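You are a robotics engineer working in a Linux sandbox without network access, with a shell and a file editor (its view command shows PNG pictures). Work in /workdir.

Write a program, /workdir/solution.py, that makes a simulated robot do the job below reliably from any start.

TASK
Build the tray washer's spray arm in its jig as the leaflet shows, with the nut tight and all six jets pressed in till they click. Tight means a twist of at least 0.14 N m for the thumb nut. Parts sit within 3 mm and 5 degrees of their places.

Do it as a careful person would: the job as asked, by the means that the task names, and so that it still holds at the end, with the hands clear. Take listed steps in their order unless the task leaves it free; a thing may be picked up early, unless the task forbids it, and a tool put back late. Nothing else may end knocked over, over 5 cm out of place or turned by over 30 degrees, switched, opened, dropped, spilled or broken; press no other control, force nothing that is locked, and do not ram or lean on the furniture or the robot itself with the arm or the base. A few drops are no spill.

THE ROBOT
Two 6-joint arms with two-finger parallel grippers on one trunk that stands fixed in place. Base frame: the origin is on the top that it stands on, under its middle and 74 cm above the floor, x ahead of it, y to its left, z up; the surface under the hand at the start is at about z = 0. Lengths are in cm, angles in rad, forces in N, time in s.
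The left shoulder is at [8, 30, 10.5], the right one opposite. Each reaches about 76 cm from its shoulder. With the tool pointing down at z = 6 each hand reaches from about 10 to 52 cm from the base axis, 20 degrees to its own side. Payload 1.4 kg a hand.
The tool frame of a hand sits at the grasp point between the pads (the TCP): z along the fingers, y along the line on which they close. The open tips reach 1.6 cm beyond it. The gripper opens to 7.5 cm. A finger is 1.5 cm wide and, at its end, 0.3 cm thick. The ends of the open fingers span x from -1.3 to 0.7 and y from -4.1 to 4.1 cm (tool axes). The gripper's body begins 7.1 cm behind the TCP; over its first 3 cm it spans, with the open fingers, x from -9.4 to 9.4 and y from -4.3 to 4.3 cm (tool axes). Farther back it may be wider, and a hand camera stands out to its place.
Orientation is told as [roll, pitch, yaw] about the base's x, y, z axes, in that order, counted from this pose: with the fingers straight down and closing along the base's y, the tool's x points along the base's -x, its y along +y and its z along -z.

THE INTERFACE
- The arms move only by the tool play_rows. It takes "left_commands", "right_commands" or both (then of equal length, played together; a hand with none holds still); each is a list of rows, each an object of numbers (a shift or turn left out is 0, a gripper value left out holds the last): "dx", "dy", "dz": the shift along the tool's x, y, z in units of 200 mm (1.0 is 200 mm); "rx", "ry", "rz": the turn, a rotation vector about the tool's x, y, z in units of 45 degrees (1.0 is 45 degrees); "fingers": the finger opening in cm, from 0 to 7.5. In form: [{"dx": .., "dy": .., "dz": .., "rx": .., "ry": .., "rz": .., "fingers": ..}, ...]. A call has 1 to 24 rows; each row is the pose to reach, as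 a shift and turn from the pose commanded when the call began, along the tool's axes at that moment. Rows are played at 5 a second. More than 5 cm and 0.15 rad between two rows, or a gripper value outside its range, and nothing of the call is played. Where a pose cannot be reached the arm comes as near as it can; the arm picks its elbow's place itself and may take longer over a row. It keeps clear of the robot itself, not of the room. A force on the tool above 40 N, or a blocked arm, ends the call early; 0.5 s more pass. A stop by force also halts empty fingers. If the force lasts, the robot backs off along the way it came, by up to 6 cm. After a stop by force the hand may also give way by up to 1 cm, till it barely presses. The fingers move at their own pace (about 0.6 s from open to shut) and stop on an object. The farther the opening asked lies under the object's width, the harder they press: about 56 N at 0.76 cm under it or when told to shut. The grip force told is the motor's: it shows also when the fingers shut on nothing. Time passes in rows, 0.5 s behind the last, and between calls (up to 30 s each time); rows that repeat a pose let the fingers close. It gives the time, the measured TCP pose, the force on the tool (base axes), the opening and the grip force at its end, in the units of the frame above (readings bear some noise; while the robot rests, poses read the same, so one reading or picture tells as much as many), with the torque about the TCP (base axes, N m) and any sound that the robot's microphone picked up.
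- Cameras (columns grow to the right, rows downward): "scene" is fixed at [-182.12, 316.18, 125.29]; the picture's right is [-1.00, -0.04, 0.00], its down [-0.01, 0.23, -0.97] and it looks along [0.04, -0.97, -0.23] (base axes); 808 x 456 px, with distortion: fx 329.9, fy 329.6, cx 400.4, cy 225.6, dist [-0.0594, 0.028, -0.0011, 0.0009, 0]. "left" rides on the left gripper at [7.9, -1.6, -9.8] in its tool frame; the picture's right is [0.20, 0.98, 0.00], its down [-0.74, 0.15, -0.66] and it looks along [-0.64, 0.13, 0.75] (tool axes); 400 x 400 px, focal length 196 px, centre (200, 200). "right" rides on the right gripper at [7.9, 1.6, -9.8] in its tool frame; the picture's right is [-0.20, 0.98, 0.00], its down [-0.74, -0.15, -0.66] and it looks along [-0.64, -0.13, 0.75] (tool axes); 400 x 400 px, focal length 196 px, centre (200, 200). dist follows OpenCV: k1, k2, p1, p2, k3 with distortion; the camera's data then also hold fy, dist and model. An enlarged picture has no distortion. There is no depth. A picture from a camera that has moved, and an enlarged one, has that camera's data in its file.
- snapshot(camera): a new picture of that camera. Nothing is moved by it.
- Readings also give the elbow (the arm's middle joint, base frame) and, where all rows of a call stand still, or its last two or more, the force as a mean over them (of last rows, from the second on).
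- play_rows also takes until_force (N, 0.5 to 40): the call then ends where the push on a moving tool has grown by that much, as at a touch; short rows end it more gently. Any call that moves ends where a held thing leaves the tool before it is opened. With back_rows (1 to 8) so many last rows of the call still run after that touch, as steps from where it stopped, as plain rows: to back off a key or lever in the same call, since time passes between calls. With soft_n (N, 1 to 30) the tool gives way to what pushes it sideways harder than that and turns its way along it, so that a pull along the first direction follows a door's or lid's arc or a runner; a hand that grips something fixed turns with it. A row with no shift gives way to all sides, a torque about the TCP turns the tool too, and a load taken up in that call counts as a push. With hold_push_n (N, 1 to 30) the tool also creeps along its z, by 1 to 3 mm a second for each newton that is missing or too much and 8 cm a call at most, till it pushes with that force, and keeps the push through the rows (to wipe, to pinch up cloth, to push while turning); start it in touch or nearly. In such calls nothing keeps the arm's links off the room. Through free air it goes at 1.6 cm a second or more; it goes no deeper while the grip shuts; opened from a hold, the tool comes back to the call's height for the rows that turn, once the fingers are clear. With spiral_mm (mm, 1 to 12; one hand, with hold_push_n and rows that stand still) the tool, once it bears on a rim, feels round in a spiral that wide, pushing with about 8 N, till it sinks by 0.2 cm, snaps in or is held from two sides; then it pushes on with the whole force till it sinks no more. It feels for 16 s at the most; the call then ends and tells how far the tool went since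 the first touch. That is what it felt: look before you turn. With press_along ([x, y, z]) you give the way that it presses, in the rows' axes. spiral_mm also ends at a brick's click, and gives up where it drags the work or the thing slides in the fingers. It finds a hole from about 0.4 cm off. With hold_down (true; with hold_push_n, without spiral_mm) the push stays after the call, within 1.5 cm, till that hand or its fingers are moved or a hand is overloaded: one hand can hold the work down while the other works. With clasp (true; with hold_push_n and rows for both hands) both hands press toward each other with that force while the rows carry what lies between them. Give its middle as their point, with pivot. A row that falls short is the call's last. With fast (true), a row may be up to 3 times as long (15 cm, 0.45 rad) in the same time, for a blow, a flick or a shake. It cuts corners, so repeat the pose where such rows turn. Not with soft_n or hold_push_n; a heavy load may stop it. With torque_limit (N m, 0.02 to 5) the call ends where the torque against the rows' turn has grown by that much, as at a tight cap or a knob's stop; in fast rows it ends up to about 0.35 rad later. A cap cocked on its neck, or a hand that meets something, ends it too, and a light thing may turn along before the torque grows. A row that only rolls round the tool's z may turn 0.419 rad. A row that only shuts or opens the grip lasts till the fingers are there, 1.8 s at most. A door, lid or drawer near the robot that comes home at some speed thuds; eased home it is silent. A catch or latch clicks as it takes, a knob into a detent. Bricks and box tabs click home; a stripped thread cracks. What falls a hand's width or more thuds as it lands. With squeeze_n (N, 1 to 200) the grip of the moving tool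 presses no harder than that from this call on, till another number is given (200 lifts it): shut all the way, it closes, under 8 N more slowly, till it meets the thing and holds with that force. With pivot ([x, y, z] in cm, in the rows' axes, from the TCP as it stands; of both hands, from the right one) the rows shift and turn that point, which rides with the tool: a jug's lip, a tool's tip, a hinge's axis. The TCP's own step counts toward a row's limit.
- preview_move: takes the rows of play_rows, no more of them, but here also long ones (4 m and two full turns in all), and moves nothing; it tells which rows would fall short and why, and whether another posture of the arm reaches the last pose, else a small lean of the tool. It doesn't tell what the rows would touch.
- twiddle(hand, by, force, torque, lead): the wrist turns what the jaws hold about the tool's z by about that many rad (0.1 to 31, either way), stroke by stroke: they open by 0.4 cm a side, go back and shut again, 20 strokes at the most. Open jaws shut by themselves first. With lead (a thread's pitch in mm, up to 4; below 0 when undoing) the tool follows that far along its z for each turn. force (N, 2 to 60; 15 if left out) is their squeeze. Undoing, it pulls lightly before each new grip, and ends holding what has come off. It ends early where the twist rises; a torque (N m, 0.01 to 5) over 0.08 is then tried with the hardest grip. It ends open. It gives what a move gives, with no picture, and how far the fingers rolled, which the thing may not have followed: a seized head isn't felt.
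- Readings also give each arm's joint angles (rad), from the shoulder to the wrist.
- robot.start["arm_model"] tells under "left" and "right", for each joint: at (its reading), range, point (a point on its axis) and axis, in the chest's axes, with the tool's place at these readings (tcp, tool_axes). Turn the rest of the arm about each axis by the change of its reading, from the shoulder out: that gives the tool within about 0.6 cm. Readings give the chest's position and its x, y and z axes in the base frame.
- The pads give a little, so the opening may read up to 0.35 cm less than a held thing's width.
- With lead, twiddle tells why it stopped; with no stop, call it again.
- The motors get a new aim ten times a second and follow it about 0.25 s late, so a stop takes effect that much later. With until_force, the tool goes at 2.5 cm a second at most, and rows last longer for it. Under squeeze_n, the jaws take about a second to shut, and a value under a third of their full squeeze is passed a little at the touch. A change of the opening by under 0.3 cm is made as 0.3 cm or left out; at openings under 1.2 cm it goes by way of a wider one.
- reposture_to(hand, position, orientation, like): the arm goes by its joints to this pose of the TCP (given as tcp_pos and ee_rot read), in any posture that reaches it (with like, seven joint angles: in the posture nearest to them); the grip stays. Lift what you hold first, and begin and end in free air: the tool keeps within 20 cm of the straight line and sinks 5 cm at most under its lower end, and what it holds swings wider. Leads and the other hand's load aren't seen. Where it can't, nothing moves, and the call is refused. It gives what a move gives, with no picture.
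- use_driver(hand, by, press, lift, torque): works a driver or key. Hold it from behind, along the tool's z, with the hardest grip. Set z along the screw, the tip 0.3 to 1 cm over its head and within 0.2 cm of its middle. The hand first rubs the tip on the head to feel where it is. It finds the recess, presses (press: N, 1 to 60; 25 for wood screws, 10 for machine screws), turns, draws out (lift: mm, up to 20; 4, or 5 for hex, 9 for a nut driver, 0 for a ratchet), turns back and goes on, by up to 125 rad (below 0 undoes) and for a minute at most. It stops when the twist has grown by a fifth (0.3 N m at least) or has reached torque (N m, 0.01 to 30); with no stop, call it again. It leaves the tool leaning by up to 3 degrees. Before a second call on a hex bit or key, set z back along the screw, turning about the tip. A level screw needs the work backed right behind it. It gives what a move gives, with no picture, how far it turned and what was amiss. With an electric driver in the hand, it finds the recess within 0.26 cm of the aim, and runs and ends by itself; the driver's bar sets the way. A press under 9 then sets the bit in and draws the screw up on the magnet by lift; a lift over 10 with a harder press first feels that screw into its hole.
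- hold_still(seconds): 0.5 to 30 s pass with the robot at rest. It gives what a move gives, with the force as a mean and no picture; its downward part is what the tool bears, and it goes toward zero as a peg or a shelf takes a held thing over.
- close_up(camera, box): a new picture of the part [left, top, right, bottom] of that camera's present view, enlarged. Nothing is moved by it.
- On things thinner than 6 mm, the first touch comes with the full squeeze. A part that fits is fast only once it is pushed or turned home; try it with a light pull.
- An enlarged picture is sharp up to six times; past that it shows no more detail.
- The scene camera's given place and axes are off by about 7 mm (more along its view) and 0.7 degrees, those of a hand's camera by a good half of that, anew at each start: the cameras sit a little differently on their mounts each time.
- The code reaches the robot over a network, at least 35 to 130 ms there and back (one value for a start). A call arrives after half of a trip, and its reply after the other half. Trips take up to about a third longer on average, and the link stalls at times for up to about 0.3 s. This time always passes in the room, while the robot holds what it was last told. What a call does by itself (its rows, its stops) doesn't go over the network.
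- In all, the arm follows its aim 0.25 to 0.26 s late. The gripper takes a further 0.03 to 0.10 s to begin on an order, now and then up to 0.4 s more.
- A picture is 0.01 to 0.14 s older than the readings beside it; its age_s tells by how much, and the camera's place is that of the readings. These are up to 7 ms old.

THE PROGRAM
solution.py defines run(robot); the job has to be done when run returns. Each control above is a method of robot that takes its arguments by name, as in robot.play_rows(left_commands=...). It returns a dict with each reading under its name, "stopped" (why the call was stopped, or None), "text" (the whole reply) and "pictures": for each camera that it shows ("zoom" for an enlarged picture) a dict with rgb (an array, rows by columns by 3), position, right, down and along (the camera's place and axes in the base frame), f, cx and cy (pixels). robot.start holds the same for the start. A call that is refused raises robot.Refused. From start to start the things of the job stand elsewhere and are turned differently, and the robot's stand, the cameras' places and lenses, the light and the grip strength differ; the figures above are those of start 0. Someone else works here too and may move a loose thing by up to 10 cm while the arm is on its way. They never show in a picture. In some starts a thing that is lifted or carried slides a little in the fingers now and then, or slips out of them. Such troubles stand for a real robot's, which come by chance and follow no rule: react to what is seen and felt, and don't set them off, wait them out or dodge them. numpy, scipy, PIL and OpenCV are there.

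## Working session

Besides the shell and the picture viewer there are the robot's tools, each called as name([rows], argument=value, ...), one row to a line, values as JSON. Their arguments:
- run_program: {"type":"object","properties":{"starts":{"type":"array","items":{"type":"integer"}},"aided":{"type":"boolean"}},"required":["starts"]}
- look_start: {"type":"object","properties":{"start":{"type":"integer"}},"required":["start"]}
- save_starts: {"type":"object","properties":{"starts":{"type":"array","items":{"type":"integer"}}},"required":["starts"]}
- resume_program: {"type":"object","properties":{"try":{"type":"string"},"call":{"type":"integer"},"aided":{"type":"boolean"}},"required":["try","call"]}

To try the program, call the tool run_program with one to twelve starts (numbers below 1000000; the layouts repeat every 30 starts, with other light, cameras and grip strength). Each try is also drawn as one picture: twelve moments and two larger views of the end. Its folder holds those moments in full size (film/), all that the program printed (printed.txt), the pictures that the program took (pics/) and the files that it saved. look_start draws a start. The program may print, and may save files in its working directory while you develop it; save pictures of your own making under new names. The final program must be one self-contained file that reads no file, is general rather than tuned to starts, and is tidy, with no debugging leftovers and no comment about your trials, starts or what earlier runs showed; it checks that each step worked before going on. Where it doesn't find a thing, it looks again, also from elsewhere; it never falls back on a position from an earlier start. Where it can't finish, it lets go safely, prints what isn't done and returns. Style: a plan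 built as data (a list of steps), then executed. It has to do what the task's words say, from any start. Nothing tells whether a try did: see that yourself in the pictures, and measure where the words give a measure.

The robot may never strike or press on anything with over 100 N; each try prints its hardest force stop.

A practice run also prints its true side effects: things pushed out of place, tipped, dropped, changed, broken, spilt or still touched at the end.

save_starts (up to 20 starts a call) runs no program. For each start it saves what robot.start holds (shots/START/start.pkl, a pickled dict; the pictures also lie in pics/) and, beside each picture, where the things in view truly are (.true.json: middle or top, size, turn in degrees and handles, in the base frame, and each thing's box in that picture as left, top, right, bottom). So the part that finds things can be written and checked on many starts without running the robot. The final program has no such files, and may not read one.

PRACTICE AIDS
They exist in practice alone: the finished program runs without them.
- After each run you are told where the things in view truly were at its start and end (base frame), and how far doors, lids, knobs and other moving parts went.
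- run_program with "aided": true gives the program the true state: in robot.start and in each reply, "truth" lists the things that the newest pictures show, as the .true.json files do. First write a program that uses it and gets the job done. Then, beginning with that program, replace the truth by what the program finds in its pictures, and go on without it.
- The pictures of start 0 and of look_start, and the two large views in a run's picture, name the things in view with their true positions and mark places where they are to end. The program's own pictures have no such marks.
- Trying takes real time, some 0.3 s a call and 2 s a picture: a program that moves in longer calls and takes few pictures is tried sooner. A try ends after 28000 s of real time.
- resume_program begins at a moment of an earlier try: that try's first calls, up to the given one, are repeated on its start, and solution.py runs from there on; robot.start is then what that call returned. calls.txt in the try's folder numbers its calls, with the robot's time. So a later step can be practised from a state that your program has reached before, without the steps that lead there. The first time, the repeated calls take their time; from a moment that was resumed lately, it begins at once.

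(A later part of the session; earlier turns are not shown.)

```bash
cd /workdir && cat src/h_handling.py
```

```text
# ------------------------------------------------------------------------------------------------
# Handling the parts
# ------------------------------------------------------------------------------------------------

FULL_GRIP = 200                     # lifts the limit on the squeeze
EMPTY = 0.5                         # an opening at which the fingers hold nothing
# The push that tells a hole from its rim, and the hardest push of each try at a firm fit.  The red
# jets' holes lie beyond the jig's rests, where a hard push would tip the tube.
PROBE = {"stopper": 18, "blue jet": 23, "red jet": 12}
PUSHES = {"stopper": (33, 36, 38), "blue jet": (33, 36, 38), "red jet": (23, 26, 30)}
HOPS = np.vstack([np.zeros(3), circle(0.22, corners=6), circle(0.42, corners=9)])
FLEX = 0.04                         # how far the readings run ahead of the pads, per newton
TWIST = 0.33                        # the nut's 0.14 N m, the wrist's friction, and a reserve


class Hands(Body):
    """What the robot can do with a single part."""

    def look(self, arm, thing, least=0.5):
        """Measures a thing in an enlarged picture; tells whether it is where it was expected."""
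        picture = self.snap(arm) if thing.kind == "tube" else self.zoom(arm, thing.corners)
        return self.scene.measure(picture, thing, least,
                                  lambda: thing.stir(SLID if thing.hand else NUDGED))

    def inspect(self, thing):
        """Takes a close look at how a loose thing lies; if it may have toppled, from two sides."""
        scene, pictures = self.scene, []
        for _ in range(2):
            arm, tool = self.planner.viewpoint(thing, [picture.camera[:3, 3] for picture in pictures])
            if arm is None:
                scene.things.remove(thing)
                raise Trouble(f"no hand can look at the {thing.kind}")
            self.travel(arm, tool, 6.0)
            whole = self.snap(arm)
            scene.review([whole], but=thing)
            if thing.kind == "tube":
                pictures.insert(0, whole)
                quality = scene.identify_tube(pictures, thing)
            else:
                pictures.insert(0, self.zoom(arm, thing.corners, 1.8))
                quality = scene.identify(pictures, thing)
            if quality < 0.4 or quality > 0.8 and thing.rest == 0 and thing.kind not in scene.fallen:
                break
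        if quality <= 0.5:
            scene.things.remove(thing)
            scene.blame_neighbour(thing, 1.5)
            raise Trouble(f"the {thing.kind} is not where it seemed to be")
        thing.inspected = True

    def pick(self, arm, thing, grasp):
        """Takes a thing from where it lies and lifts it."""
        def over(height):
            return shift(z=height) @ thing.pose @ grasp.tool

        thing.inspected = False
        thing.tried.append((arm, grasp.tool))
        self.travel(arm, over(LIFT), self.planner.opening(arm, thing, grasp))
        arm.way_out = arm.joints
        if not self.look(arm, thing):
            raise Trouble(f"the {thing.kind} does not lie as expected")
        self.glide(arm, over(LIFT), 0.3)
        for height, within in ((1.6, 0.15), (0, 0.08)):
            if self.glide(arm, over(height), within, rounds=4, until_force=20):
                raise Trouble("the fingers have met something")
            self.look(arm, thing)
        self.glide(arm, over(0), 0.1, rounds=2)
        say("# at grasp", six(inv(over(0)) @ arm.pose))
        if norm((over(0) - arm.pose)[:3, 3]) > 0.6:
            raise Trouble(f"the hand does not get to the {thing.kind}")
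        self.grip(arm, thing, grasp)
        taken = arm.pose
        self.withdraw(arm, LIFT * Z)
        if arm.gap < EMPTY or grasp.square and not self.has_hold(arm, thing):
            self.set_down(arm, thing, taken, taken @ inv(grasp.tool))
            raise Trouble(f"the {thing.kind} has slipped in the fingers")

    def grip(self, arm, thing, grasp):
        """Shuts the fingers, which centres the thing between them."""
        self.set_fingers(arm, 0)
        if arm.gap < EMPTY:
            raise Trouble(f"the fingers have missed the {thing.kind}")
        width = arm.gap + 0.12
        thing.pass_to(arm)
        say("# grip", thing.kind, arm.gap, grasp.width, six(thing.value @ grasp.tool))
        thing.grasp = grasp._replace(width=width, square=grasp.square and abs(width - grasp.width) < 0.35)
        if thing.grasp.square:
            thing.stir((0.04, 0.6, 0.04, 0.08, 0.03, 0.4))
            self.scene.belief.absorb(
                lambda: six(thing.value @ grasp.tool)[1::2] / (0.03, 0.015, 0.015), [thing])

    def has_hold(self, arm, thing):
        """Finds out how a thing sits in the fingers; tells whether it is still square in them."""
        thing.stir(0.06 * SLID)
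        if not (thing.grasp.square and abs(arm.gap + 0.12 - thing.grasp.width) < 0.35
                and self.look(arm, thing)):
            thing.grasp = thing.grasp._replace(square=False)
        return thing.grasp.square

    def withdraw(self, arm, way):
        self.glide(arm, pose(way) @ arm.pose, 0.5, rounds=2)
        arm.way_out = None

    def let_go(self, arm, thing):
        """Opens the fingers a little."""
        self.ease(arm)
        thing.pass_to(None)
        self.set_fingers(arm, max(thing.grasp.width, arm.gap) + 0.8)

    def touch(self, arm, tool, direction, end, steered):
        """Moves in short steps along a line of poses, tool(way left), till the way left is down to
        an end or the tool bears on something.  Beyond steered it lets itself be led aside.  Gives
        the way left."""
        def left():
            return (tool(0) - arm.pose)[:3, 3] @ direction

        friction, lag = 1.0, 0.0
        while left() > end + 0.03 and lag < 1.7:
            before = left()
            step = min(before - end + 0.08, 0.3 if before > steered - 0.6 else 0.6)
            target = tool(before - step)
            if before < steered:
                target[:3, 3] = arm.pose[:3, 3] + step * direction
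            stopped = self.step_to(arm, target)
            moved, push = before - left(), -arm.force @ direction
            lag = max(lag + step - moved, 0)
            say("#  touch left %.2f lag %.2f" % (left(), lag), six(inv(tool(left())) @ arm.pose),
                arm.force)
            if stopped or (moved < step / 2 and push > friction + 4):
                break
            if moved > step / 2:
                friction = np.clip(push, 1, 4)
        return left()

    def push(self, arm, tool, direction, hardest):
        """Pushes on along a line of poses, harder and harder, till the part snaps in or has slid
        to its end.  Gives the way left."""
        def left():
            return (tool(0) - arm.pose)[:3, 3] @ direction

        force, sliding = max(-arm.force @ direction, 5), np.inf
        while force < hardest + 1 and "snap" not in self.heard:
            before = left()
            if before < -0.4 - FLEX * force or (before < 0 and force > sliding + 7):
                break
            posture = arm.joints_for(tool(before - 0.15))
            stopped = self.bear(arm, posture + arm.chain.lead(posture, force * direction))
            say("#  push %.0f left %.2f" % (force, left()), six(inv(tool(left())) @ arm.pose),
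                arm.force, self.heard)
            if stopped:
                break
            if before - left() > 0.25:
                sliding = force
            else:
                force += 2
        self.ease(arm)
        say("# eased %.2f" % left(), arm.force)
        return -np.inf if "snap" in self.heard else left()

    def lay_down(self, arm, thing, spot):
        """Carries a held thing to a spot on the table and lays it down."""
        tool = spot @ thing.grasp.laid
        self.travel(arm, shift(z=LIFT) @ tool)
        self.set_down(arm, thing, tool, tool @ inv(thing.grasp.tool))
        thing.inspected = (thing.kind not in self.scene.fallen and off_rest(thing.kind, thing.pose) < 0.1
                           and self.look(arm, thing, 0.7))
        thing.in_the_way, thing.tried = False, []

    def set_down(self, arm, thing, tool, place):
        """Lowers the tool toward a pose till the held thing bears, lets go, draws out a finger that
        lies under it, and rises again."""
        def over(height):
            return shift(z=height) @ tool

        arm.way_out = arm.joints
        if arm.gap < EMPTY:
            raise Trouble(f"the {thing.kind} has slipped out of the fingers")
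        if thing.grasp.square:
            sag = -carry(tool @ thing.value, thing.shape.corners)[:, 2].min()
            self.glide(arm, over(0.7 + max(sag, 0)), 0.2, rounds=2)
        self.touch(arm, over, -Z, -0.4, 0.3)
        self.let_go(arm, thing)
        thing.put(place, (0.4, 0.4, 0.03, 0.01, 0.01, 0.1))
        if abs(tool[2, 1]) > 0.5:
            self.glide(arm, arm.pose @ shift(z=-2.5), 0.5, rounds=2)
        self.withdraw(arm, LIFT * Z)

    def sight(self, arm, thing, seat, reach=2.2, slack=None):
        """Measures a part and its seat in one picture; tells whether both were there."""
        reach = max(reach, 0.7 * thing.shape.radius)
        spots = [seat.pose(0, before)[:3, 3] + seat.base.pose[:3, :3] @ side
                 for before in (0, seat.mouth) for side in (reach * X, -reach * X, 2.2 * Y, -2.2 * Y)]
        picture = self.zoom(arm, np.vstack(spots + [thing.pose[:3, 3]]), 0.3)
        others = self.scene.every("jig") + seat.things + self.scene.fitted("nut", "stopper", *JETS)
        found = [self.scene.measure(picture, other, slack=slack if other is seat.base else None)
                 for other in dict.fromkeys(others) if other is not thing]
        slack = functools.partial(thing.stir, SLID) if thing.hand else None
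        return self.scene.measure(picture, thing, slack=slack) and any(found)

    def approach(self, arm, thing, seat, tool):
        """Carries a held part to its seat; a jet stops first where it does not hide its hole."""
        stops = [tool(seat.clear + 1.3)]
        if thing.kind in JETS:
            back = unit((stops[0] @ arm.mount.value)[:3, 1] * (1, 1, 0))
            aside = np.array([pose(way * back + 1.3 * Z) @ stops[0] for way in (3.0, 2.0)])
            stops = [*aside[np.isfinite(self.planner.rate(arm, aside, arm.gap, Z, [thing]))], *stops]
        self.travel(arm, stops[0])
        arm.way_out = arm.joints
        if not self.has_hold(arm, thing):
            raise Trouble(f"the {thing.kind} has slipped in the fingers")
        self.scene.settle()
        self.scene.review([self.snap(arm)])
        if len(stops) > 1:
            self.sight(arm, thing, seat, 4.0, arm.stray)
            self.glide(arm, tool(seat.clear + 1.3), 0.2, rounds=2)
            arm.way_out = arm.joints

    def line_up(self, arm, thing, seat, tool):
        """Brings a held part in line with its seat, just short of it."""
        for before in (0.9, 0.6, 0.4, 0.3, 0.3, 0.3):
            thing.stir(0.06 * SLID)
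            wide = before > 0.5 or seat.mouth < seat.clear
            if not self.sight(arm, thing, seat, 6.2 if wide else 2.2) and before < 0.5:
                raise Trouble(f"the {thing.kind} and its seat do not show")
            miss = norm(np.cross((tool(0) - arm.pose)[:3, 3], seat.direction))
            say("# miss", miss)
            if before < 0.35 and miss < 0.07:
                break
            self.glide(arm, tool(seat.clear + before), 0.05, rounds=2)
        mark("aimed")

    def enter(self, arm, thing, seat, tool):
        """Starts a part into its seat; where it meets the rim, it tries a little to each side.
        Gives the line of poses that has led in, and the way left."""
        def line(before):
            return pose(aside) @ tool(before)

        direction, entered = seat.direction, min(seat.stop + 0.25, seat.mouth - 0.3)
        self.heard, left = "", seat.clear
        for aside in carry(swing(Z, direction), HOPS if thing.setbacks else HOPS[:7]):
            if aside.any():
                say("# hop", aside)
                self.glide(arm, line(left + 0.45), 0.05, rounds=3)
            left = self.touch(arm, line, direction, seat.stop - 0.4, seat.mouth - 0.1)
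            if seat.firm:
                tries = min(thing.setbacks, 2)
                pushed = self.push(arm, line, direction, PUSHES[thing.kind][tries] if left < entered
                                   else PROBE[thing.kind] * (1 + 0.25 * tries))
                if pushed < left - 0.25:
                    return line, pushed
                if pushed < seat.mouth - 0.75:
                    raise Trouble(f"the {thing.kind} is wedged in its seat")
            elif left < entered:
                return line, left
            self.ease(arm)
        raise Trouble(f"the {thing.kind} does not go in")

    def hangs_back(self, arm, thing, seat):
        """Whether a picture shows that a part has given way in the fingers instead of going in."""
        thing.stir(SLID)
        return self.sight(arm, thing, seat) and seat.way_left(thing) > seat.mouth - 0.15

    def insert(self, arm, thing, seat, angle):
        """Brings a held part home into its seat, lets it go and checks how it sits."""
        def tool(before):
            return seat.pose(angle, before) @ inv(thing.value)

        thing.angle = angle
        self.approach(arm, thing, seat, tool)
        self.line_up(arm, thing, seat, tool)
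        line, left = self.enter(arm, thing, seat, tool)
        pushes = PUSHES.get(thing.kind, (0,))
        for hardest in pushes:
            if (seat.firm and (left > 0 or thing.kind in JETS)
                    and self.push(arm, line, seat.direction, hardest) > seat.mouth - 1.2
                    and self.hangs_back(arm, thing, seat)):
                raise Trouble(f"the {thing.kind} is stuck before its seat")
            self.let_go(arm, thing)
            self.withdraw(arm, 2.5 * Z)
            left = self.check_seat(arm, thing, seat, 0 if seat.firm else seat.stop)
            home = "snap" in self.heard if thing.kind in JETS else left < seat.limit
            if home or left > seat.mouth or hardest == pushes[-1]:
                break
            arm.way_out = arm.joints
            self.glide(arm, thing.pose @ thing.grasp.tool, 0.1, until_force=20)
            self.grip(arm, thing, thing.grasp)
        if not home and not (seat.firm and left < seat.mouth - 0.25):
            thing.stir(ROUGHLY)
            raise Trouble(f"the {thing.kind} does not sit as it should")
        if not home:
            print(f"A {thing.kind} is in its hole, but it may not be all the way home.")
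        thing.seat = seat

    def check_seat(self, arm, thing, seat, guess):
        """Measures how far before its end a part is in its seat; inf if it does not show there."""
        self.scene.settle()
        thing.shape = FITTED.get(thing.kind, thing.shape)
        for retry in (False, True):
            if retry:
                self.glide(arm, shift(z=1.5) @ arm.pose, 0.5, rounds=1)
            self.scene.belief.recast(thing, lambda: seat.pose(thing.angle, guess), seat.things)
            thing.loosen(np.r_[np.where(seat.way, 0.2 + retry, 0.05), 0.01, 0.01,
                               0.03 / thing.shape.radius])
            if self.sight(arm, thing, seat):
                say("# seated", six(inv(seat.pose(thing.angle)) @ thing.pose))
                return seat.way_left(thing)
        return np.inf

    def screw(self, nut):
        """Turns the nut down its thread, stroke by stroke, till it is tight."""
        seat, hold = nut.seat, grasps("nut")[0].tool
        arm, turns = self.planner.stroke(nut, hold)
        left = seat.way_left(nut)
        if len(turns) < 6:
            raise Trouble("no hand can turn the nut")

        def tool(angle, above=0.0):
            return seat.pose(angle, max(left, 0) + above) @ hold

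        def sweep(angles, **options):
            return self.play(arm, arm.joints_for(np.array([tool(a) for a in angles])), **options)

        self.travel(arm, tool(turns[0], 2.5), 4.4)
        arm.way_out = arm.joints
        for _ in range(int(70 / (turns[0] - turns[-1]))):
            left = self.check_seat(arm, nut, seat, left)
            if left > 1.2:
                raise Trouble("the nut is not on its thread")
            self.glide(arm, tool(turns[0]), 0.1, rounds=3)
            self.set_fingers(arm, 0, squeeze_n=36)
            if left > 0.35:
                self.step_to(arm, shift(z=-0.45) @ arm.pose)
            stopped = sweep(turns[1:], torque_limit=0.2)
            angle = turns[np.argmin([norm(tool(a) - arm.pose) for a in turns])]
            say("# stroke", left, stopped, angle - turns[0], arm.torque, arm.force)
            tight = bool(stopped) and self.twist(arm, seat, angle - turns[-1])
            self.set_fingers(arm, 4.4, squeeze_n=FULL_GRIP)
            if tight:
                self.withdraw(arm, 2.5 * Z)
                return min(left, self.check_seat(arm, nut, seat, 0)) < 0.3
            sweep(turns[turns >= angle][::-1])
            self.glide(arm, tool(turns[0]), 0.15, rounds=2)
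        raise Trouble("the nut does not get tight")

    def twist(self, arm, seat, most):
        """Turns the nut on in small steps; tells whether it takes the twist for tight."""
        self.set_fingers(arm, 0, squeeze_n=FULL_GRIP)
        axis = seat.pose(0)
        for _ in range(min(int(most / 0.04) + 3, 16)):
            say("#  twist", arm.torque)
            if arm.torque[2] > TWIST:
                return True
            self.step_to(arm, axis @ turn(-Z * 0.04) @ inv(axis) @ arm.pose)
        return False
```

```bash
cd /workdir && cat src/i_job.py
```

```text
# ------------------------------------------------------------------------------------------------
# The job
# ------------------------------------------------------------------------------------------------

class Fitter(Hands):
    """The steps of the job.  Each makes one attempt and tells whether the step is done."""

    def __init__(self, robot):
        super().__init__(robot)
        self.target, self.fumbles = None, 0

    def find_things(self):
        def known():
            return all(map(self.scene.one, PATTERNS)) and not self.scene.missing()

        if self.scene.table is None:
            self.first_survey()
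        else:
            self.survey(known)
        return known() or (self.surveys > 0 and all(map(self.scene.one, ("jig", "tube"))))

    def clear_jig(self):
        """Lays aside the parts that lie where the arm is to be built, or against other parts."""
        def on_site(thing):
            return (thing.kind not in ("axle", "tube")
                    and SITE.distance(carry(back, thing.corners)).min() < 0)

        def leans(thing):
            if not thing.inspected:
                return scene.neighbour(thing, 1.0)
            return thing.corners[:, 2].min() > 0.6 or thing.kind in JETS and scene.neighbour(thing, 0.2)

        scene = self.scene
        back = inv(scene.one("jig").pose)
        return not (self.free_hands()
                    or self.make_room([t for t in scene.loose() if on_site(t) or leans(t)]))

    def fit(self, kind):
        """Puts one part of a kind into its seat."""
        if self.free_hands(kind) or self.make_room():
            return False
        parts = [thing for thing in self.scene.every(kind) if thing.seat is None]
        if not parts:
            self.search(kind)
            return False
        thing = self.target = min(parts, key=lambda part: (
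            not part.hand, part.setbacks, part is not self.target, not part.inspected))
        seats = self.planner.first_seats(thing, seats_for(self.scene, kind))
        if not thing.hand and not thing.inspected:
            self.inspect(thing)
        if thing.kind != kind or not (thing.hand or self.take(thing, seats)):
            return False
        cost, seat, angle = self.planner.best_seat(thing.hand, thing, seats)
        if np.isinf(cost):
            self.fumbles = 2
            raise Trouble(f"the {kind} cannot be fitted as it is held")
        self.insert(thing.hand, thing, seat, angle)
        return True

    def tighten(self, kind):
        self.target = self.scene.one(kind)
        if not self.screw(self.target):
            raise Trouble(f"the {kind} jams above its seat")
        return True

    def rest(self):
        self.free_hands()
        for arm in self.arms:
            self.park(arm)
        return True

    def take(self, thing, seats):
        """Picks a thing up.  Tells whether it is held for one of the seats; else it has been laid
        where it can be taken better."""
        move = self.planner.plan(thing, seats)
        if move.arm is None:
            self.scene.blame_neighbour(thing, 3.0)
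            raise Trouble(f"no hand can take the {thing.kind}")
        self.fumbles = 0
        self.pick(move.arm, thing, move.grasp)
        if move.spot is not None:
            self.lay_down(move.arm, thing, move.spot)
        return move.spot is None

    def make_room(self, things=()):
        """Works on laying aside a part that is in the way of another, or else one of some things;
        tells whether there was any."""
        things = [thing for thing in self.scene.loose()
                  if (thing.in_the_way or thing in things) and thing.setbacks < 4]
        if things:
            thing = self.target = max(things, key=lambda t: (t.in_the_way, t.inspected, t.middle[2]))
            if thing.inspected:
                self.take(thing, ())
            else:
                self.inspect(thing)
        return bool(things)

    def free_hands(self, wanted=None):
        """Lays down what the hands hold, unless it is of the wanted kind and held well; tells
        whether there was anything."""
        held = [thing for thing in self.scene.things if thing.hand
                and not (thing.kind == wanted and thing.grasp.square and self.fumbles < 2)]
        for thing in held:
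            seats = seats_for(self.scene, wanted) if thing.kind == wanted else ()
            move = self.planner.detour(thing, [(0, thing.hand, thing.grasp)],
                                       self.planner.homeward(thing, seats))
            if move.arm is None:
                raise Trouble(f"there is no place for the {thing.kind}")
            self.lay_down(thing.hand, thing, move.spot)
        return bool(held)

    def search(self, kind):
        """Looks for a part: round the place where one was lost, among the things of its colour,
        and all over the table."""
        def found():
            return any(thing.kind == kind for thing in self.scene.loose())

        lost, self.target = self.target, None
        if lost and lost not in self.scene.things:
            arm, tool = self.planner.viewpoint(lost, distances=(15, 19))
            if arm:
                self.travel(arm, tool, 7.5)
                self.scene.review([self.snap(arm)])
        for thing in self.scene.loose():
            if not (found() or thing.inspected) and COLOURS.get(thing.kind) == COLOURS.get(kind):
                self.inspect(thing)
        if not found():
            self.survey(found)

    def recover(self):
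        """Takes the hands clear after a failed attempt, and notes what they have lost."""
        self.fumbles += 1
        if self.target:
            self.target.setbacks += 1
            self.scene.fallen.add(self.target.kind)
        for arm in self.arms:
            thing = self.load(arm)
            if arm.way_out is not None and thing:
                self.ease(arm)
            if thing and arm.gap < EMPTY:
                thing.pass_to(None)
                thing.put(spot_at(*thing.middle[:2], 0) @ RESTS[thing.kind][0], ROUGHLY)
                self.scene.things.remove(thing)
            elif not thing and arm.grip > 5:
                self.set_fingers(arm, arm.gap + 1.0, squeeze_n=FULL_GRIP)
            if arm.way_out is not None:
                way_out, arm.way_out = arm.way_out, None
                self.glide(arm, arm.pose_at(way_out), 0.5, rounds=3)


Step = collections.namedtuple("Step", "words action arguments attempts")

PLAN = [
    Step("find the jig and the parts", Fitter.find_things, (), 4),
    Step("clear the jig", Fitter.clear_jig, (), 40),
    Step("set the axle into the jig's pocket", Fitter.fit, ("axle",), 16),
    Step("put the bearing ring over the axle", Fitter.fit, ("ring",), 16),
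    Step("lay the spray tube over the axle", Fitter.fit, ("tube",), 16),
    Step("put the thumb nut on", Fitter.fit, ("nut",), 16),
    Step("tighten the thumb nut", Fitter.tighten, ("nut",), 4),
    *[Step("push an end stopper in", Fitter.fit, ("stopper",), 16)] * COUNTS["stopper"],
    *[Step("press a blue jet in", Fitter.fit, ("blue jet",), 16)] * COUNTS["blue jet"],
    *[Step("press a red jet in", Fitter.fit, ("red jet",), 16)] * COUNTS["red jet"],
    Step("take the hands clear", Fitter.rest, (), 3),
]


def carry_out(fitter, step):
    """Makes attempts at a step; gives None when it is done, else the last trouble."""
    trouble, shaken = "it took too many attempts", False
    for _ in range(step.attempts):
        try:
            if shaken:
                shaken = False
                fitter.recover()
            if step.action(fitter, *step.arguments):
                return None
        except (Trouble, fitter.robot.Refused, ArithmeticError, ValueError, cv2.error) as error:
            say("# TROUBLE", step.words, repr(error))
            trouble, shaken = str(error), True
    return trouble


def run(robot):
    execute(Fitter(robot), PLAN)


def execute(fitter, plan):
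    for number, step in enumerate(plan):
        mark(number, step)
        trouble = carry_out(fitter, step)
        if trouble:
            print(f"Stopped, as {trouble}. Not done:", "; ".join(left.words for left in plan[number:]))
            carry_out(fitter, Step("back off", lambda fitter: fitter.recover() or True, (), 2))
            carry_out(fitter, PLAN[-1])
            return
    print("The spray arm is built.")
```

```bash
cd /workdir && cat src/e_finding.py
```

```text
# ------------------------------------------------------------------------------------------------
# Finding things in the pictures of a survey
# ------------------------------------------------------------------------------------------------

def calibrate_joints(belief, arms, pictures):
    """Estimates the joints' offsets from points of the room that show in two pictures."""
    sift, features = cv2.SIFT_create(contrastThreshold=0.02), []
    for picture in pictures:
        grey = cv2.cvtColor(picture.rgb, cv2.COLOR_RGB2GRAY)
        points, marks = sift.detectAndCompute(grey, picture.room().astype(np.uint8))
        features.append((picture.rays(np.array([p.pt for p in points]).reshape(-1, 2)), marks))
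    matches = []
    for (i, (a, marks_a)), (j, (b, marks_b)) in itertools.combinations(enumerate(features), 2):
        if min(len(a), len(b)) > 5 and norm((pictures[i].camera - pictures[j].camera)[:3, 3]) > 3:
            pairs = cv2.BFMatcher().knnMatch(marks_a, marks_b, 2)
            good = [m for m, second in pairs if m.distance < 0.72 * second.distance]
            if len(good) > 5:
                matches += [np.r_[i, j, a[m.queryIdx], b[m.trainIdx]] for m in good]
    matches = np.array(matches)

    def misses():
        cameras = np.array([picture.camera for picture in pictures])
        first, second = cameras[matches[:, 0].astype(int)], cameras[matches[:, 1].astype(int)]
        a = (first[:, :3, :3] @ matches[:, 2:5, None])[..., 0]
        b = (second[:, :3, :3] @ matches[:, 5:8, None])[..., 0]
        base = unit(first[:, :3, 3] - second[:, :3, 3])
        lines = np.c_[(np.cross(base, a)[:, None] @ second[:, :3, :2])[:, 0],
                      (np.cross(base, b)[:, None] @ first[:, :3, :2])[:, 0]]
        return pictures[0].f * np.sum(np.cross(base, a) * b, axis=1) / norm(lines, axis=1)

    estimates = [estimate for arm in arms for estimate in (arm.stand, arm.offset, arm.mount)]
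    belief.absorb(lambda: misses() / 8, estimates, widths=(4, 2, 1, 0.5, 0.25, 0.2, 0.2))
    for arm in arms:
        arm.offset.loosen(0.008)


CELL = 0.4
GRID = np.stack(np.meshgrid(np.arange(-12, 88, CELL), np.arange(-80, 80, CELL), 1.0, indexing="ij"),
                axis=-1)[:, :, 0].astype(np.float32)


class TopView:
    """Pictures laid over a grid on the table, each weighed by how well it shows a cell."""

    def __init__(self, pictures):
        self.pictures, self.pixels, self.weights = pictures, [], []
        for picture in pictures:
            points = carry(inv(picture.camera).astype(np.float32), GRID)
            pixels = picture.project(points).astype(np.float32)
            seen = picture.inside(pixels) & (points[..., 2] > 3)
            seen &= sample(picture.room().astype(np.uint8), pixels) > 0
            self.pixels.append(pixels)
            self.weights.append(seen * (30 / norm(points, axis=-1)) ** 4)

    def mean(self, images, doubt=0.01):
        """The mean of one image for each picture; nan in an image leaves that pixel out."""
        total, weight = 0, doubt
        for image, pixels, weights in zip(images, self.pixels, self.weights):
            values = sample(image, pixels)
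            total = total + weights * np.nan_to_num(values)
            weight = weight + weights * np.isfinite(values)
        return total / weight

    def within(self, corners, margin):
        """The cells that lie within the outline of some points."""
        cells = (corners[:, :2] - GRID[0, 0, :2]) / CELL
        mask = np.zeros(GRID.shape[:2], np.uint8)
        cv2.fillConvexPoly(mask, cv2.convexHull(np.round(cells[:, ::-1]).astype(np.int32, order="C")), 1)
        return cv2.distanceTransform(1 - mask, cv2.DIST_L2, 3) * CELL <= margin

    def matches(self, image, boxes, yaws, count):
        """The best (x, y, yaw) for a pattern of boxes (x0, x1, y0, y1, weight)."""
        xs, ys = np.meshgrid(*[np.arange(-62, 63) * CELL] * 2, indexing="ij")
        found = []
        for yaw in yaws:
            u, v = xs * np.cos(yaw) + ys * np.sin(yaw), ys * np.cos(yaw) - xs * np.sin(yaw)
            masks = [((u >= x0) & (u <= x1) & (v >= y0) & (v <= y1), weight)
                     for x0, x1, y0, y1, weight in boxes]
            pattern = sum(weight * mask / mask.sum() for mask, weight in masks)
            scores = cv2.filter2D(image, -1, pattern.astype(np.float32))
            for _ in range(2):
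                cell = np.unravel_index(scores.argmax(), scores.shape)
                found.append((scores[cell], *GRID[cell][:2], yaw))
                cv2.circle(scores, (int(cell[1]), int(cell[0])), 20, -1, -1)
        best = []
        for _, x, y, yaw in sorted(found, reverse=True):
            if all(np.hypot(x - a, y - b) > 4 or abs(np.sin(yaw - c)) > 0.3 for a, b, c in best):
                best.append((x, y, yaw))
        return best[:count]


def framed(length, width):
    """The pattern of a rectangle with free table round it."""
    a, b = length / 2, width / 2
    return [(-a, a, -b, b, 1), (-a, a, b + 0.6, b + 2, -0.35), (-a, a, -b - 2, -b - 0.6, -0.35),
            (a + 0.6, a + 2, -b, b, -0.15), (-a - 2, -a - 0.6, -b, b, -0.15)]


PATTERNS = {"jig": framed(30, 8), "tube": framed(36, 2.6), "holder": framed(15.2, 10),
            "leaflet": [(-9, -4, -21, 21, 1), (-12, -10, -21, 21, -0.5),
                        (-11, -7, 22, 24, -0.25), (-11, -7, -24, -22, -0.25)]}


BERTH = {"leaflet": 0.5, "pole": 0.3}       # extra room to keep from things

# Spreads along and about x, y and z: of a first sighting, and of what may happen to a thing unseen.
ROUGHLY = np.array([0.7, 0.7, 0.4, 0.06, 0.06, 0.3])
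NUDGED = np.array([0.4, 0.4, 0.1, 0.02, 0.02, 0.1])
PROPPED = np.array([0.3, 0.3, 0.5, 0.03, 0.03, 0.02])
SLID = np.array([0.3, 0.03, 0.3, 0.01, 0.2, 0.02])
SEATED = np.array([0.05, 0.05, 0.02, 0.002, 0.002, 0.003])


def room_among(things, points, spare):
    """For each row of points, the least room that they leave to some things, less their spare."""
    room = np.full(len(points), 5.0)
    for thing in things:
        corners, grown = thing.corners, 3 + spare[:, None]
        near = ((points > corners.min(0) - grown) & (points < corners.max(0) + grown)).all(-1)
        which, point = np.nonzero(near)
        if len(which):
            distance = thing.shape.distance(carry(inv(thing.pose), points[which, point]))
            np.minimum.at(room, which, distance - spare[point] - BERTH.get(thing.kind, 0))
    return room


class Scene:
    """All that is known of the arms and the things."""

    def __init__(self, start):
        self.belief = Belief()
        self.arms = [Arm(self.belief, start, name) for name in ("left", "right")]
        self.things = [Thing(self.belief, "pole", np.eye(4), 1e-3)]
        feet = [shift(*arm.foot[:2, 3]) for arm in self.arms]
        self.things += [Thing(self.belief, "foot", foot, 1e-3) for foot in feet]
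        self.guards = [Thing(Belief(), "guard", foot, 0.0) for foot in feet]
        self.table, self.fallen = None, set()       # fallen: the kinds that may lie in any way
        for arm in self.arms:
            tones = Picture(arm, start["pictures"][arm.name]).table_tones()
            arm.cast[1:] = np.clip(tones[1:] - (-0.29, 0.03), -0.08, 0.08)
            arm.view = Picture(arm, start["pictures"][arm.name])
            self.measure_fingers(arm.view)

    def every(self, *kinds):
        return [thing for thing in self.things if thing.kind in kinds]

    def one(self, kind):
        return next(iter(self.every(kind)), None)

    def floor(self, spot):
        """The height of the top that a thing at this spot lies on."""
        tops = [(self.one("jig"), 0.6, PLATE), (self.one("holder"), 1.2, 2.4)]
        return max([top for thing, height, top in tops if thing and thing.shape.distance(
            carry(inv(thing.pose), [[spot[0], spot[1], height]]))[0] < 0], default=0.0)

    def fitted(self, *kinds):
        return [thing for kind in kinds for thing in self.every(kind) if thing.seat]

    def settle(self):
        """Takes the fitted parts to lie anywhere within the play of their seats."""
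        for thing in self.fitted("axle", "ring", "tube", "nut", *JETS):
            self.belief.recast(thing, lambda: thing.seat.pose(thing.angle), thing.seat.things)
            thing.stir(SEATED * (1 if thing.kind in ("axle", "tube") else 0.6))

    def blockers(self, picture, shape, T, but=()):
        """The shapes, with their poses in the camera's frame, that may hide one at this pose."""
        back, middle, found = inv(picture.camera), carry(T, shape.middle), picture.gripper()
        for other in self.things:
            place = back @ other.pose
            centre = carry(place, other.shape.middle)
            nearest = middle * np.clip(centre @ middle / (middle @ middle), 0, 1)
            if other not in but and norm(centre - nearest) < other.shape.radius + shape.radius:
                found.append((other.shape, place))
        return found

    def relation(self, picture, thing):
        """The pose of a thing in the camera's frame as a function, and what it depends on."""
        arm = picture.arm
        if thing.hand is arm:
            return lambda: inv(arm.mount.value) @ thing.value, [arm.mount, thing]
        return lambda: inv(picture.camera) @ thing.pose, arm.estimates + [thing]

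    def fit(self, picture, thing):
        picture.arm.wander(picture.joints)
        relation, estimates = self.relation(picture, thing)
        T = relation()
        doubt = 2 * self.belief.doubt(relation, estimates) + np.diag(np.repeat([0.04, 0.004], 3) ** 2)
        return (Fit.best if picture.enlarged else Fit)(
            picture, thing.shape, COLOURS.get(thing.kind), T, doubt,
            self.blockers(picture, thing.shape, T, [thing]))

    def accept(self, picture, thing, fit):
        relation, estimates = self.relation(picture, thing)
        residuals = fit.residuals()
        self.belief.absorb(lambda: residuals(relation()), estimates)

    def measure(self, picture, thing, least=0.5, slack=None):
        """Improves the estimates by a picture of a thing; tells whether it was there.  If it is not
        quite where it should be, slack() allows for what may have moved, for a second try."""
        def credit(fit):
            return fit.quality - 0.005 * max(fit.strain - 10, 0)

        fit = self.fit(picture, thing)
        strained = credit(fit) <= least or fit.strain > 14
        if slack and (strained or fit.quality < 0.92 and picture.enlarged):
            kept = self.belief.covariance.copy()
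            slack()
            second = self.fit(picture, thing)
            if (credit(second) > max(least, credit(fit) + (-0.02 if strained else 0.07))
                    and second.evidence > 0.93 * fit.evidence):
                fit = second
            else:
                self.belief.covariance = kept
        if credit(fit) > least:
            self.accept(picture, thing, fit)
        return credit(fit) > least

    def measure_fingers(self, picture):
        mount = picture.arm.mount
        fit = Fit(picture, gripper_shape(picture.gap), None, inv(mount.value),
                  self.belief.doubt(lambda: inv(mount.value), [mount]), [])
        if fit.quality > 0.5:
            residuals = fit.residuals()
            self.belief.absorb(lambda: residuals(inv(mount.value)), [mount])
        return fit.quality > 0.5

    def best_views(self, pictures, shape, place):
        """The pictures that show a good part of a thing, the best first."""
        ranked = []
        for picture in pictures:
            T = inv(picture.camera) @ place
            points = carry(T, shape.points[::1 + len(shape.points) // 80])
            seen = picture.inside(picture.project(points)) & (points[:, 2] > 3)
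            for other, where in self.blockers(picture, shape, T):
                if other is not shape:
                    seen &= ~other.hides(carry(inv(where), points), inv(where)[:3, 3], 0)
            if seen.mean() > 0.3:
                ranked.append((seen.mean() ** 2 * picture.f / norm(points.mean(0)), picture))
        return [picture for _, picture in sorted(ranked, key=lambda entry: -entry[0])]

    def find_large(self, pictures):
        """Finds those of the large things that are not known yet."""
        top = TopView(pictures)
        taken = top.mean([2 * p.shows("grey") - 1 for p in pictures]).astype(np.float32) / 2
        if self.table is None:
            bare = (cv2.blur(taken, (9, 9)) < -0.35).astype(np.uint8)
            _, labels, sizes, _ = cv2.connectedComponentsWithStats(bare)
            large = (sizes[labels, cv2.CC_STAT_AREA] > 2500) & (bare > 0)
            self.table = top.within(GRID[large], 2.5)
        for kind, pattern in PATTERNS.items():
            if self.one(kind):
                continue
            for thing in self.things:
                taken[top.within(thing.corners, 0.5)] = -0.1
            yaws = np.arange(0, 2 * PI if kind == "leaflet" else PI, PI / 45)
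            thing, tried = Thing(self.belief, kind, np.eye(4), 1.0), []
            if kind == "tube" and kind in self.fallen:
                thing.shape = ROLLED_TUBE
            spread = (1.2, 1.2, 0.01 if kind in ("jig", "tube") else 0.3, 0.002, 0.002, 0.04)
            for x, y, yaw in top.matches(taken, pattern, yaws, 3):
                thing.put(spot_at(x, y, yaw), spread)
                views = self.best_views(pictures, thing.shape, thing.pose)
                fits = [self.fit(picture, thing).quality for picture in views[:4]]
                tried.append((sum(fits) / max(len(fits), 2), thing.pose, views))
            quality, place, views = max(tried, key=lambda entry: entry[0])
            say("#", kind, np.array([t[0] for t in tried]))
            if quality > 0.35:
                thing.put(place, spread)
                self.things.append(thing)
                got = [self.measure(picture, thing, 0.4) for picture in views[:12]]
                say("#  ", np.array(got) * 1)

    def unexplained(self, picture, colour, but=()):
        """How far pixels are of a colour; nan where the gripper or a known thing is in view."""
        back = inv(picture.camera)
        known = [(thing.shape, back @ thing.pose) for thing in self.things if thing not in but
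                 and not (thing.kind in ("jig", "holder") and colour in HUES)]
        return np.where(picture.room() & ~picture.cover(known, 2), picture.shows(colour), np.nan)

    def recognise(self, pictures, kinds, spot, reach, but=()):
        """The (quality, kind, pose) of the small thing that shows within reach of a spot."""
        colour, guesses, floor = COLOURS[kinds[0]], [], self.floor(spot)
        views = []
        for picture in pictures:
            share = picture.shows(colour)
            open_share = self.unexplained(picture, colour, but)
            views.append((picture, np.where(np.isnan(open_share), 0.3 * share - 0.3, 2 * share - 1)
                          .astype(np.float32), inv(picture.camera)))
        for kind in kinds:
            for number, rest in enumerate(RESTS[kind]):
                upright = abs(rest[2, 2]) > 0.99 and kind != "stopper"
                for yaw in np.arange(24 if not upright else 1 if kind in ROUND else 6) * PI / 12:
                    place = spot_at(spot[0], spot[1], yaw, floor) @ rest
                    score, middle, spots = 0.0, carry(place, SHAPES[kind].middle), []
                    for picture, signs, back in views:
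                        seen = carry(back, middle)
                        scale = picture.f / norm(seen)
                        area, step = picture.best_overlap(signs, SHAPES[kind], back @ place,
                                                          reach * scale)
                        score += area / scale ** 2
                        spots.append(picture.ground(picture.project(seen) + step, middle[2]))
                    guesses.append((score, kind, number, yaw, (spots[0] - middle)[:2] + spot[:2]))
        guesses.sort(key=lambda guess: -guess[0])
        tried, (picture, _, back) = [], views[0]
        for score, kind, number, yaw, (x, y) in guesses:
            share = max(score, 0) / max(guesses[0][0], 1e-6)
            alike = [t[4] for t in tried if t[1] == kind and t[3] == number]
            if (share > 0.5 or not tried) and len(alike) < 3 and all(np.cos(yaw - np.array(alike)) < 0.8):
                place = spot_at(x, y, yaw, self.floor((x, y))) @ RESTS[kind][number]
                root = np.kron(np.eye(2), place[:3, :3].T) * (0.3, 0.3, 0.4, 0.06, 0.06, 0.15)
                fit = Fit(picture, SHAPES[kind], colour, back @ place, root @ root.T,
                          self.blockers(picture, SHAPES[kind], back @ place, but))
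                odds = 1.0 if number == 0 else 0.95 if kind in self.fallen else 0.8
                tried.append((fit.quality * share * odds, kind, place, number, yaw))
        say("#   ", ["%s%d %.2f %d" % (t[1], t[3], t[0], np.degrees(t[4]))
                     for t in sorted(tried, key=lambda t: -t[0])[:4]])
        return max(tried, key=lambda entry: entry[0])[:3]

    def identify(self, pictures, thing):
        """Finds anew of which kind a small thing is, and how it lies, from close pictures; gives how
        well that fits."""
        kinds, place = [kind for kind in COLOURS if COLOURS[kind] == COLOURS[thing.kind]], thing.pose
        if COLOURS[thing.kind] in HUES or not self.floor(thing.middle):
            _, thing.kind, place = self.recognise(pictures, kinds, thing.middle, 2.0, [thing])
        picture, thing.shape, tried = pictures[0], SHAPES[thing.kind], []
        ray = (picture.camera - place)[:3, 3]
        for raised, height, tilt, odds in ((0, 0.02, 0.005, 1), (0.4, 0.4, 0.2, 0.9),
                                           (1.4, 0.5, 0.2, 0.88)):
            spread = (0.4, 0.4, height, tilt, tilt, 0.15)
            thing.put(pose(raised * ray / ray[2]) @ place, spread)
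            fit = self.fit(picture, thing)
            tried.append((odds * fit.quality, fit, thing.value, spread))
        quality, fit, place, spread = max(tried, key=lambda entry: entry[0])
        thing.put(place, spread)
        thing.stir((1, 1, 0, 0, 0, 0.5))
        if quality > 0.5:
            self.accept(picture, thing, fit)
        return quality

    def tube_spot(self, pictures, tube):
        """The frame of the spot that the tube lies on, from where its ends show and what is under it."""
        along, axis = np.arange(-360, 361) * TUBE_END / 180, tube.pose[:3, 0]
        votes = np.zeros(len(along))
        for picture in pictures:
            line = carry(inv(picture.camera), tube.middle + TUBE_SIDE / 2 * Z + along[:, None] * axis)
            pixels = picture.project(line)
            grey = sample(self.unexplained(picture, "grey", [tube]).astype(np.float32), pixels)
            votes += (picture.inside(pixels) & (line[:, 2] > 3)) * np.nan_to_num(grey - 0.5)
        best = np.argmax(np.convolve(votes, np.ones(361), "same") - 0.5 * abs(along))
        spot = spot_at(*(tube.middle + along[best] * axis)[:2], np.arctan2(axis[1], axis[0]))
        points = np.vstack([0.999 * TUBE_END * np.array([X, -X])] + [
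            carry(inv(spot) @ base.pose, base.shape.points) for base in self.every("jig", "holder")])
        points = points[(abs(points[:, :2]) < (TUBE_END, TUBE_SIDE / 2 - 0.3)).all(1)]
        (a, _, low), (b, _, high) = points[points[:, 0] < 0].T[..., None], points[points[:, 0] > 0].T
        slopes = (high - low) / (b - a)
        props = np.unravel_index(np.argmax(low - slopes * a), slopes.shape)
        say("# tube spot", along[best], (low - slopes * a)[props], slopes[props])
        return spot @ shift(z=(low - slopes * a)[props]) @ turn(-Y * np.arctan(slopes[props]))

    def identify_tube(self, pictures, tube):
        """Finds where the tube lies, and from its holes on which side if it may have fallen."""
        def holes_shown(picture, rest):
            T, score = inv(picture.camera) @ tube.pose @ rest, 0.0
            for x, side in [(0, -1)] + [(x, 1) for x in sum(HOLES.values(), (0,))]:
                points = carry(T, [(x + way, 0, TUBE_SIDE * (side > 0))
                                   for way in (0, -0.4, 0.4, -1.5, 1.5)])
                pixels, facing = picture.project(points), -side * T[:3, 2] @ unit(points[0])
                if (facing > 0.3 and picture.inside(pixels).all()
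                        and sample(picture.room().astype(np.uint8), pixels).all()):
                    light = sample(picture.tones(1), pixels)[:, 0]
                    darker = ramp(light[3:].min() - light[:3].min(), 0.2, 0.6)
                    score += (darker - 0.5) * facing ** 2 * (1 if x else 2.5)
            return score

        if "tube" not in self.fallen:
            return float(self.measure(pictures[0], tube, 0.4, lambda: tube.stir(NUDGED)))
        tube.shape = ROLLED_TUBE
        for _ in range(2):
            tube.put(self.tube_spot(pictures, tube), (0.6, 0.6, 0.02, 0.002, 0.002, 0.04))
            found = self.measure(pictures[0], tube, 0.4, lambda: tube.stir(PROPPED))
        scores = [sum(holes_shown(picture, rest) for picture in pictures) for rest in RESTS["tube"]]
        say("# holes", found, np.array(scores))
        tube.put(tube.pose @ RESTS["tube"][np.argmax(scores)], (0.3, 0.3, 0.1, 0.005, 0.005, 0.02))
        tube.shape = ROLLED_TUBE if tube.rest else SHAPES["tube"]
        return float(found)

    def find_small(self, pictures, colours):
        """Adds the small things of these colours that show and are not known yet."""
        top = TopView(pictures)
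        allowed = self.table.copy()
        for thing in self.every("pole", "foot", "leaflet"):
            allowed &= ~top.within(thing.corners, 0.5)
        for colour in colours:
            left, kinds = allowed.copy(), [k for k in COLOURS if COLOURS[k] == colour]
            for _ in range(12):
                missing = [k for k in kinds if len(self.every(k)) < COUNTS[k]]
                if not missing:
                    break
                votes = top.mean([self.unexplained(p, colour) for p in pictures]).astype(np.float32)
                if colour in ("white", "black"):
                    votes = cv2.blur(votes, (6, 6)) - 1.5 * cv2.blur(votes, (21, 21))
                else:
                    votes = cv2.blur(votes, (3, 3))
                cell = np.unravel_index((votes * left).argmax(), votes.shape)
                spot = GRID[cell].astype(float)
                if votes[cell] * left[cell] < 0.15:
                    break
                left &= norm(GRID - spot, axis=-1) > 1.2
                views = self.best_views(pictures, SHAPES["nut"], shift(*spot[:2], self.floor(spot)))
                if views:
                    quality, kind, place = self.recognise(views[:3], kinds, spot, 2.0)
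                    say("#", colour, spot, round(votes[cell], 2), kind, round(quality, 2))
                    if quality > 0.35:
                        self.things.append(Thing(self.belief, kind, place, ROUGHLY))

    def find_on_tops(self, pictures, kind):
        """Looks by its outline alone for a part on the jig or the holder."""
        thing, tried = Thing(self.belief, kind, np.eye(4), 1.0), []
        for base in self.every("jig", "holder"):
            xs, ys = (np.arange(0.7 - half, half, 1.4) for half in base.shape.half[:2])
            for x, y, _ in carry(base.pose, list(itertools.product(xs, ys, [0]))):
                thing.put(shift(x, y, self.floor((x, y))), (0.4, 0.4, 0.02, 0.005, 0.005, 0.005))
                views = self.best_views(pictures, thing.shape, thing.pose)[:2]
                fits = [self.fit(picture, thing) for picture in views]
                if fits:
                    tried.append((np.mean([fit.quality * ramp(fit.expected, 60, 100) for fit in fits]),
                                  views[0].camera @ fits[0].pose))
        say("# tops", kind, np.sort([t[0] for t in tried])[-8:])
        quality, place = max(tried, key=lambda entry: entry[0], default=(0, None))
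        if quality > 0.72:
            thing.put(place, ROUGHLY)
            self.things.append(thing)

    def missing(self):
        """The colours of which a part is not known."""
        return list(dict.fromkeys(COLOURS[k] for k in COUNTS if len(self.every(k)) < COUNTS[k]))

    def loose(self):
        return [t for t in self.every("tube", *COUNTS) if t.seat is None and t.hand is None]

    def neighbour(self, thing, within):
        """The loose part that lies nearest to a thing, if any lies within a distance."""
        points = carry(thing.pose, thing.shape.points[::3])
        gaps = {other: other.shape.distance(carry(inv(other.pose), points)).min()
                for other in self.loose() if other is not thing}
        return min((other for other in gaps if gaps[other] < within), key=gaps.get, default=None)

    def blame_neighbour(self, thing, within):
        other = self.neighbour(thing, within)
        if other:
            other.in_the_way = True

    def is_gone(self, picture, thing):
        """Whether the picture shows a thing's place well, but not its colour there."""
        T = inv(picture.camera) @ thing.pose
        middle = carry(T, thing.shape.middle)
        if middle[2] < 5 or norm(middle) > 35 or not picture.inside(picture.project(middle), 15):
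            return False
        whole = picture.cover([(thing.shape, T)])
        nearer = [(shape, place) for shape, place in self.blockers(picture, thing.shape, T, [thing])
                  if shape.hides(carry(inv(place) @ T, thing.shape.points[::10]),
                                 inv(place)[:3, 3], 0).mean() > 0.2]
        free = whole & picture.room() & ~picture.cover(nearer)
        colour = COLOURS.get(thing.kind, "grey")
        for other in set(HUES) - {colour}:
            free &= picture.shows(other) < 0.5
        return free.sum() > 0.6 * whole.sum() and picture.shows(colour)[free].mean() < 0.25

    def review(self, pictures, but=None):
        """Brings what is known up to date with some pictures of the camera's whole view."""
        for picture in pictures:
            for thing in self.every(*PATTERNS):
                if thing.hand is None and self.best_views([picture], thing.shape, thing.pose):
                    self.measure(picture, thing, 0.55, picture.arm.stray if thing.kind == "jig" or thing.seat
                                 else functools.partial(thing.stir, 2 * NUDGED))
            for thing in self.loose():
                if thing is not but and self.is_gone(picture, thing):
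                    say("# gone", thing.kind, thing.middle)
                    self.things.remove(thing)
        if not all(map(self.one, PATTERNS)):
            self.find_large(pictures)
        if self.missing():
            self.find_small(pictures, self.missing())

    def room(self, points, spare, but):
        return room_among([t for t in self.things if t.hand is None and t not in but], points, spare)

    def clearance(self, arm, joints, gaps, load=None, but=()):
        """For each posture, the room that the arm leaves to the table, and to the things."""
        links = arm.chain.links(joints + arm.offset.value + arm.drift.value)
        stand = arm.stand.value @ inv(arm.foot)
        tools = stand @ links[-1] @ arm.chain.tool
        points, opening, spare = arm.body
        points = points + np.broadcast_to(gaps, len(joints))[:, None, None] * opening
        guarded = room_among(self.guards, carry(arm.chain.forward(joints), points[:, ::3]),
                             np.where(opening[::3, 1], 2.0, 1.0))
        if load is not None:
            extra = carry(load.value, load.shape.points[::1 + len(load.shape.points) // 150])
            points = np.concatenate([points, np.broadcast_to(extra, (len(joints),) + extra.shape)], 1)
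            spare = np.r_[spare, np.zeros(len(extra))]
        elbow, bend = arm.chain.point[2:4]
        balls = [(links[3], arm.chain.wrist), (links[2], bend), (links[2], (elbow + bend) / 2)]
        balls = np.stack([(stand @ link @ np.r_[point, 1])[:, :3] for link, point in balls], 1)
        points, spare = np.concatenate([carry(tools, points), balls], 1), np.r_[spare, 5, 5, 5]
        return (points[..., 2] - spare).min(1), np.minimum(self.room(points, spare, but), guarded)
```

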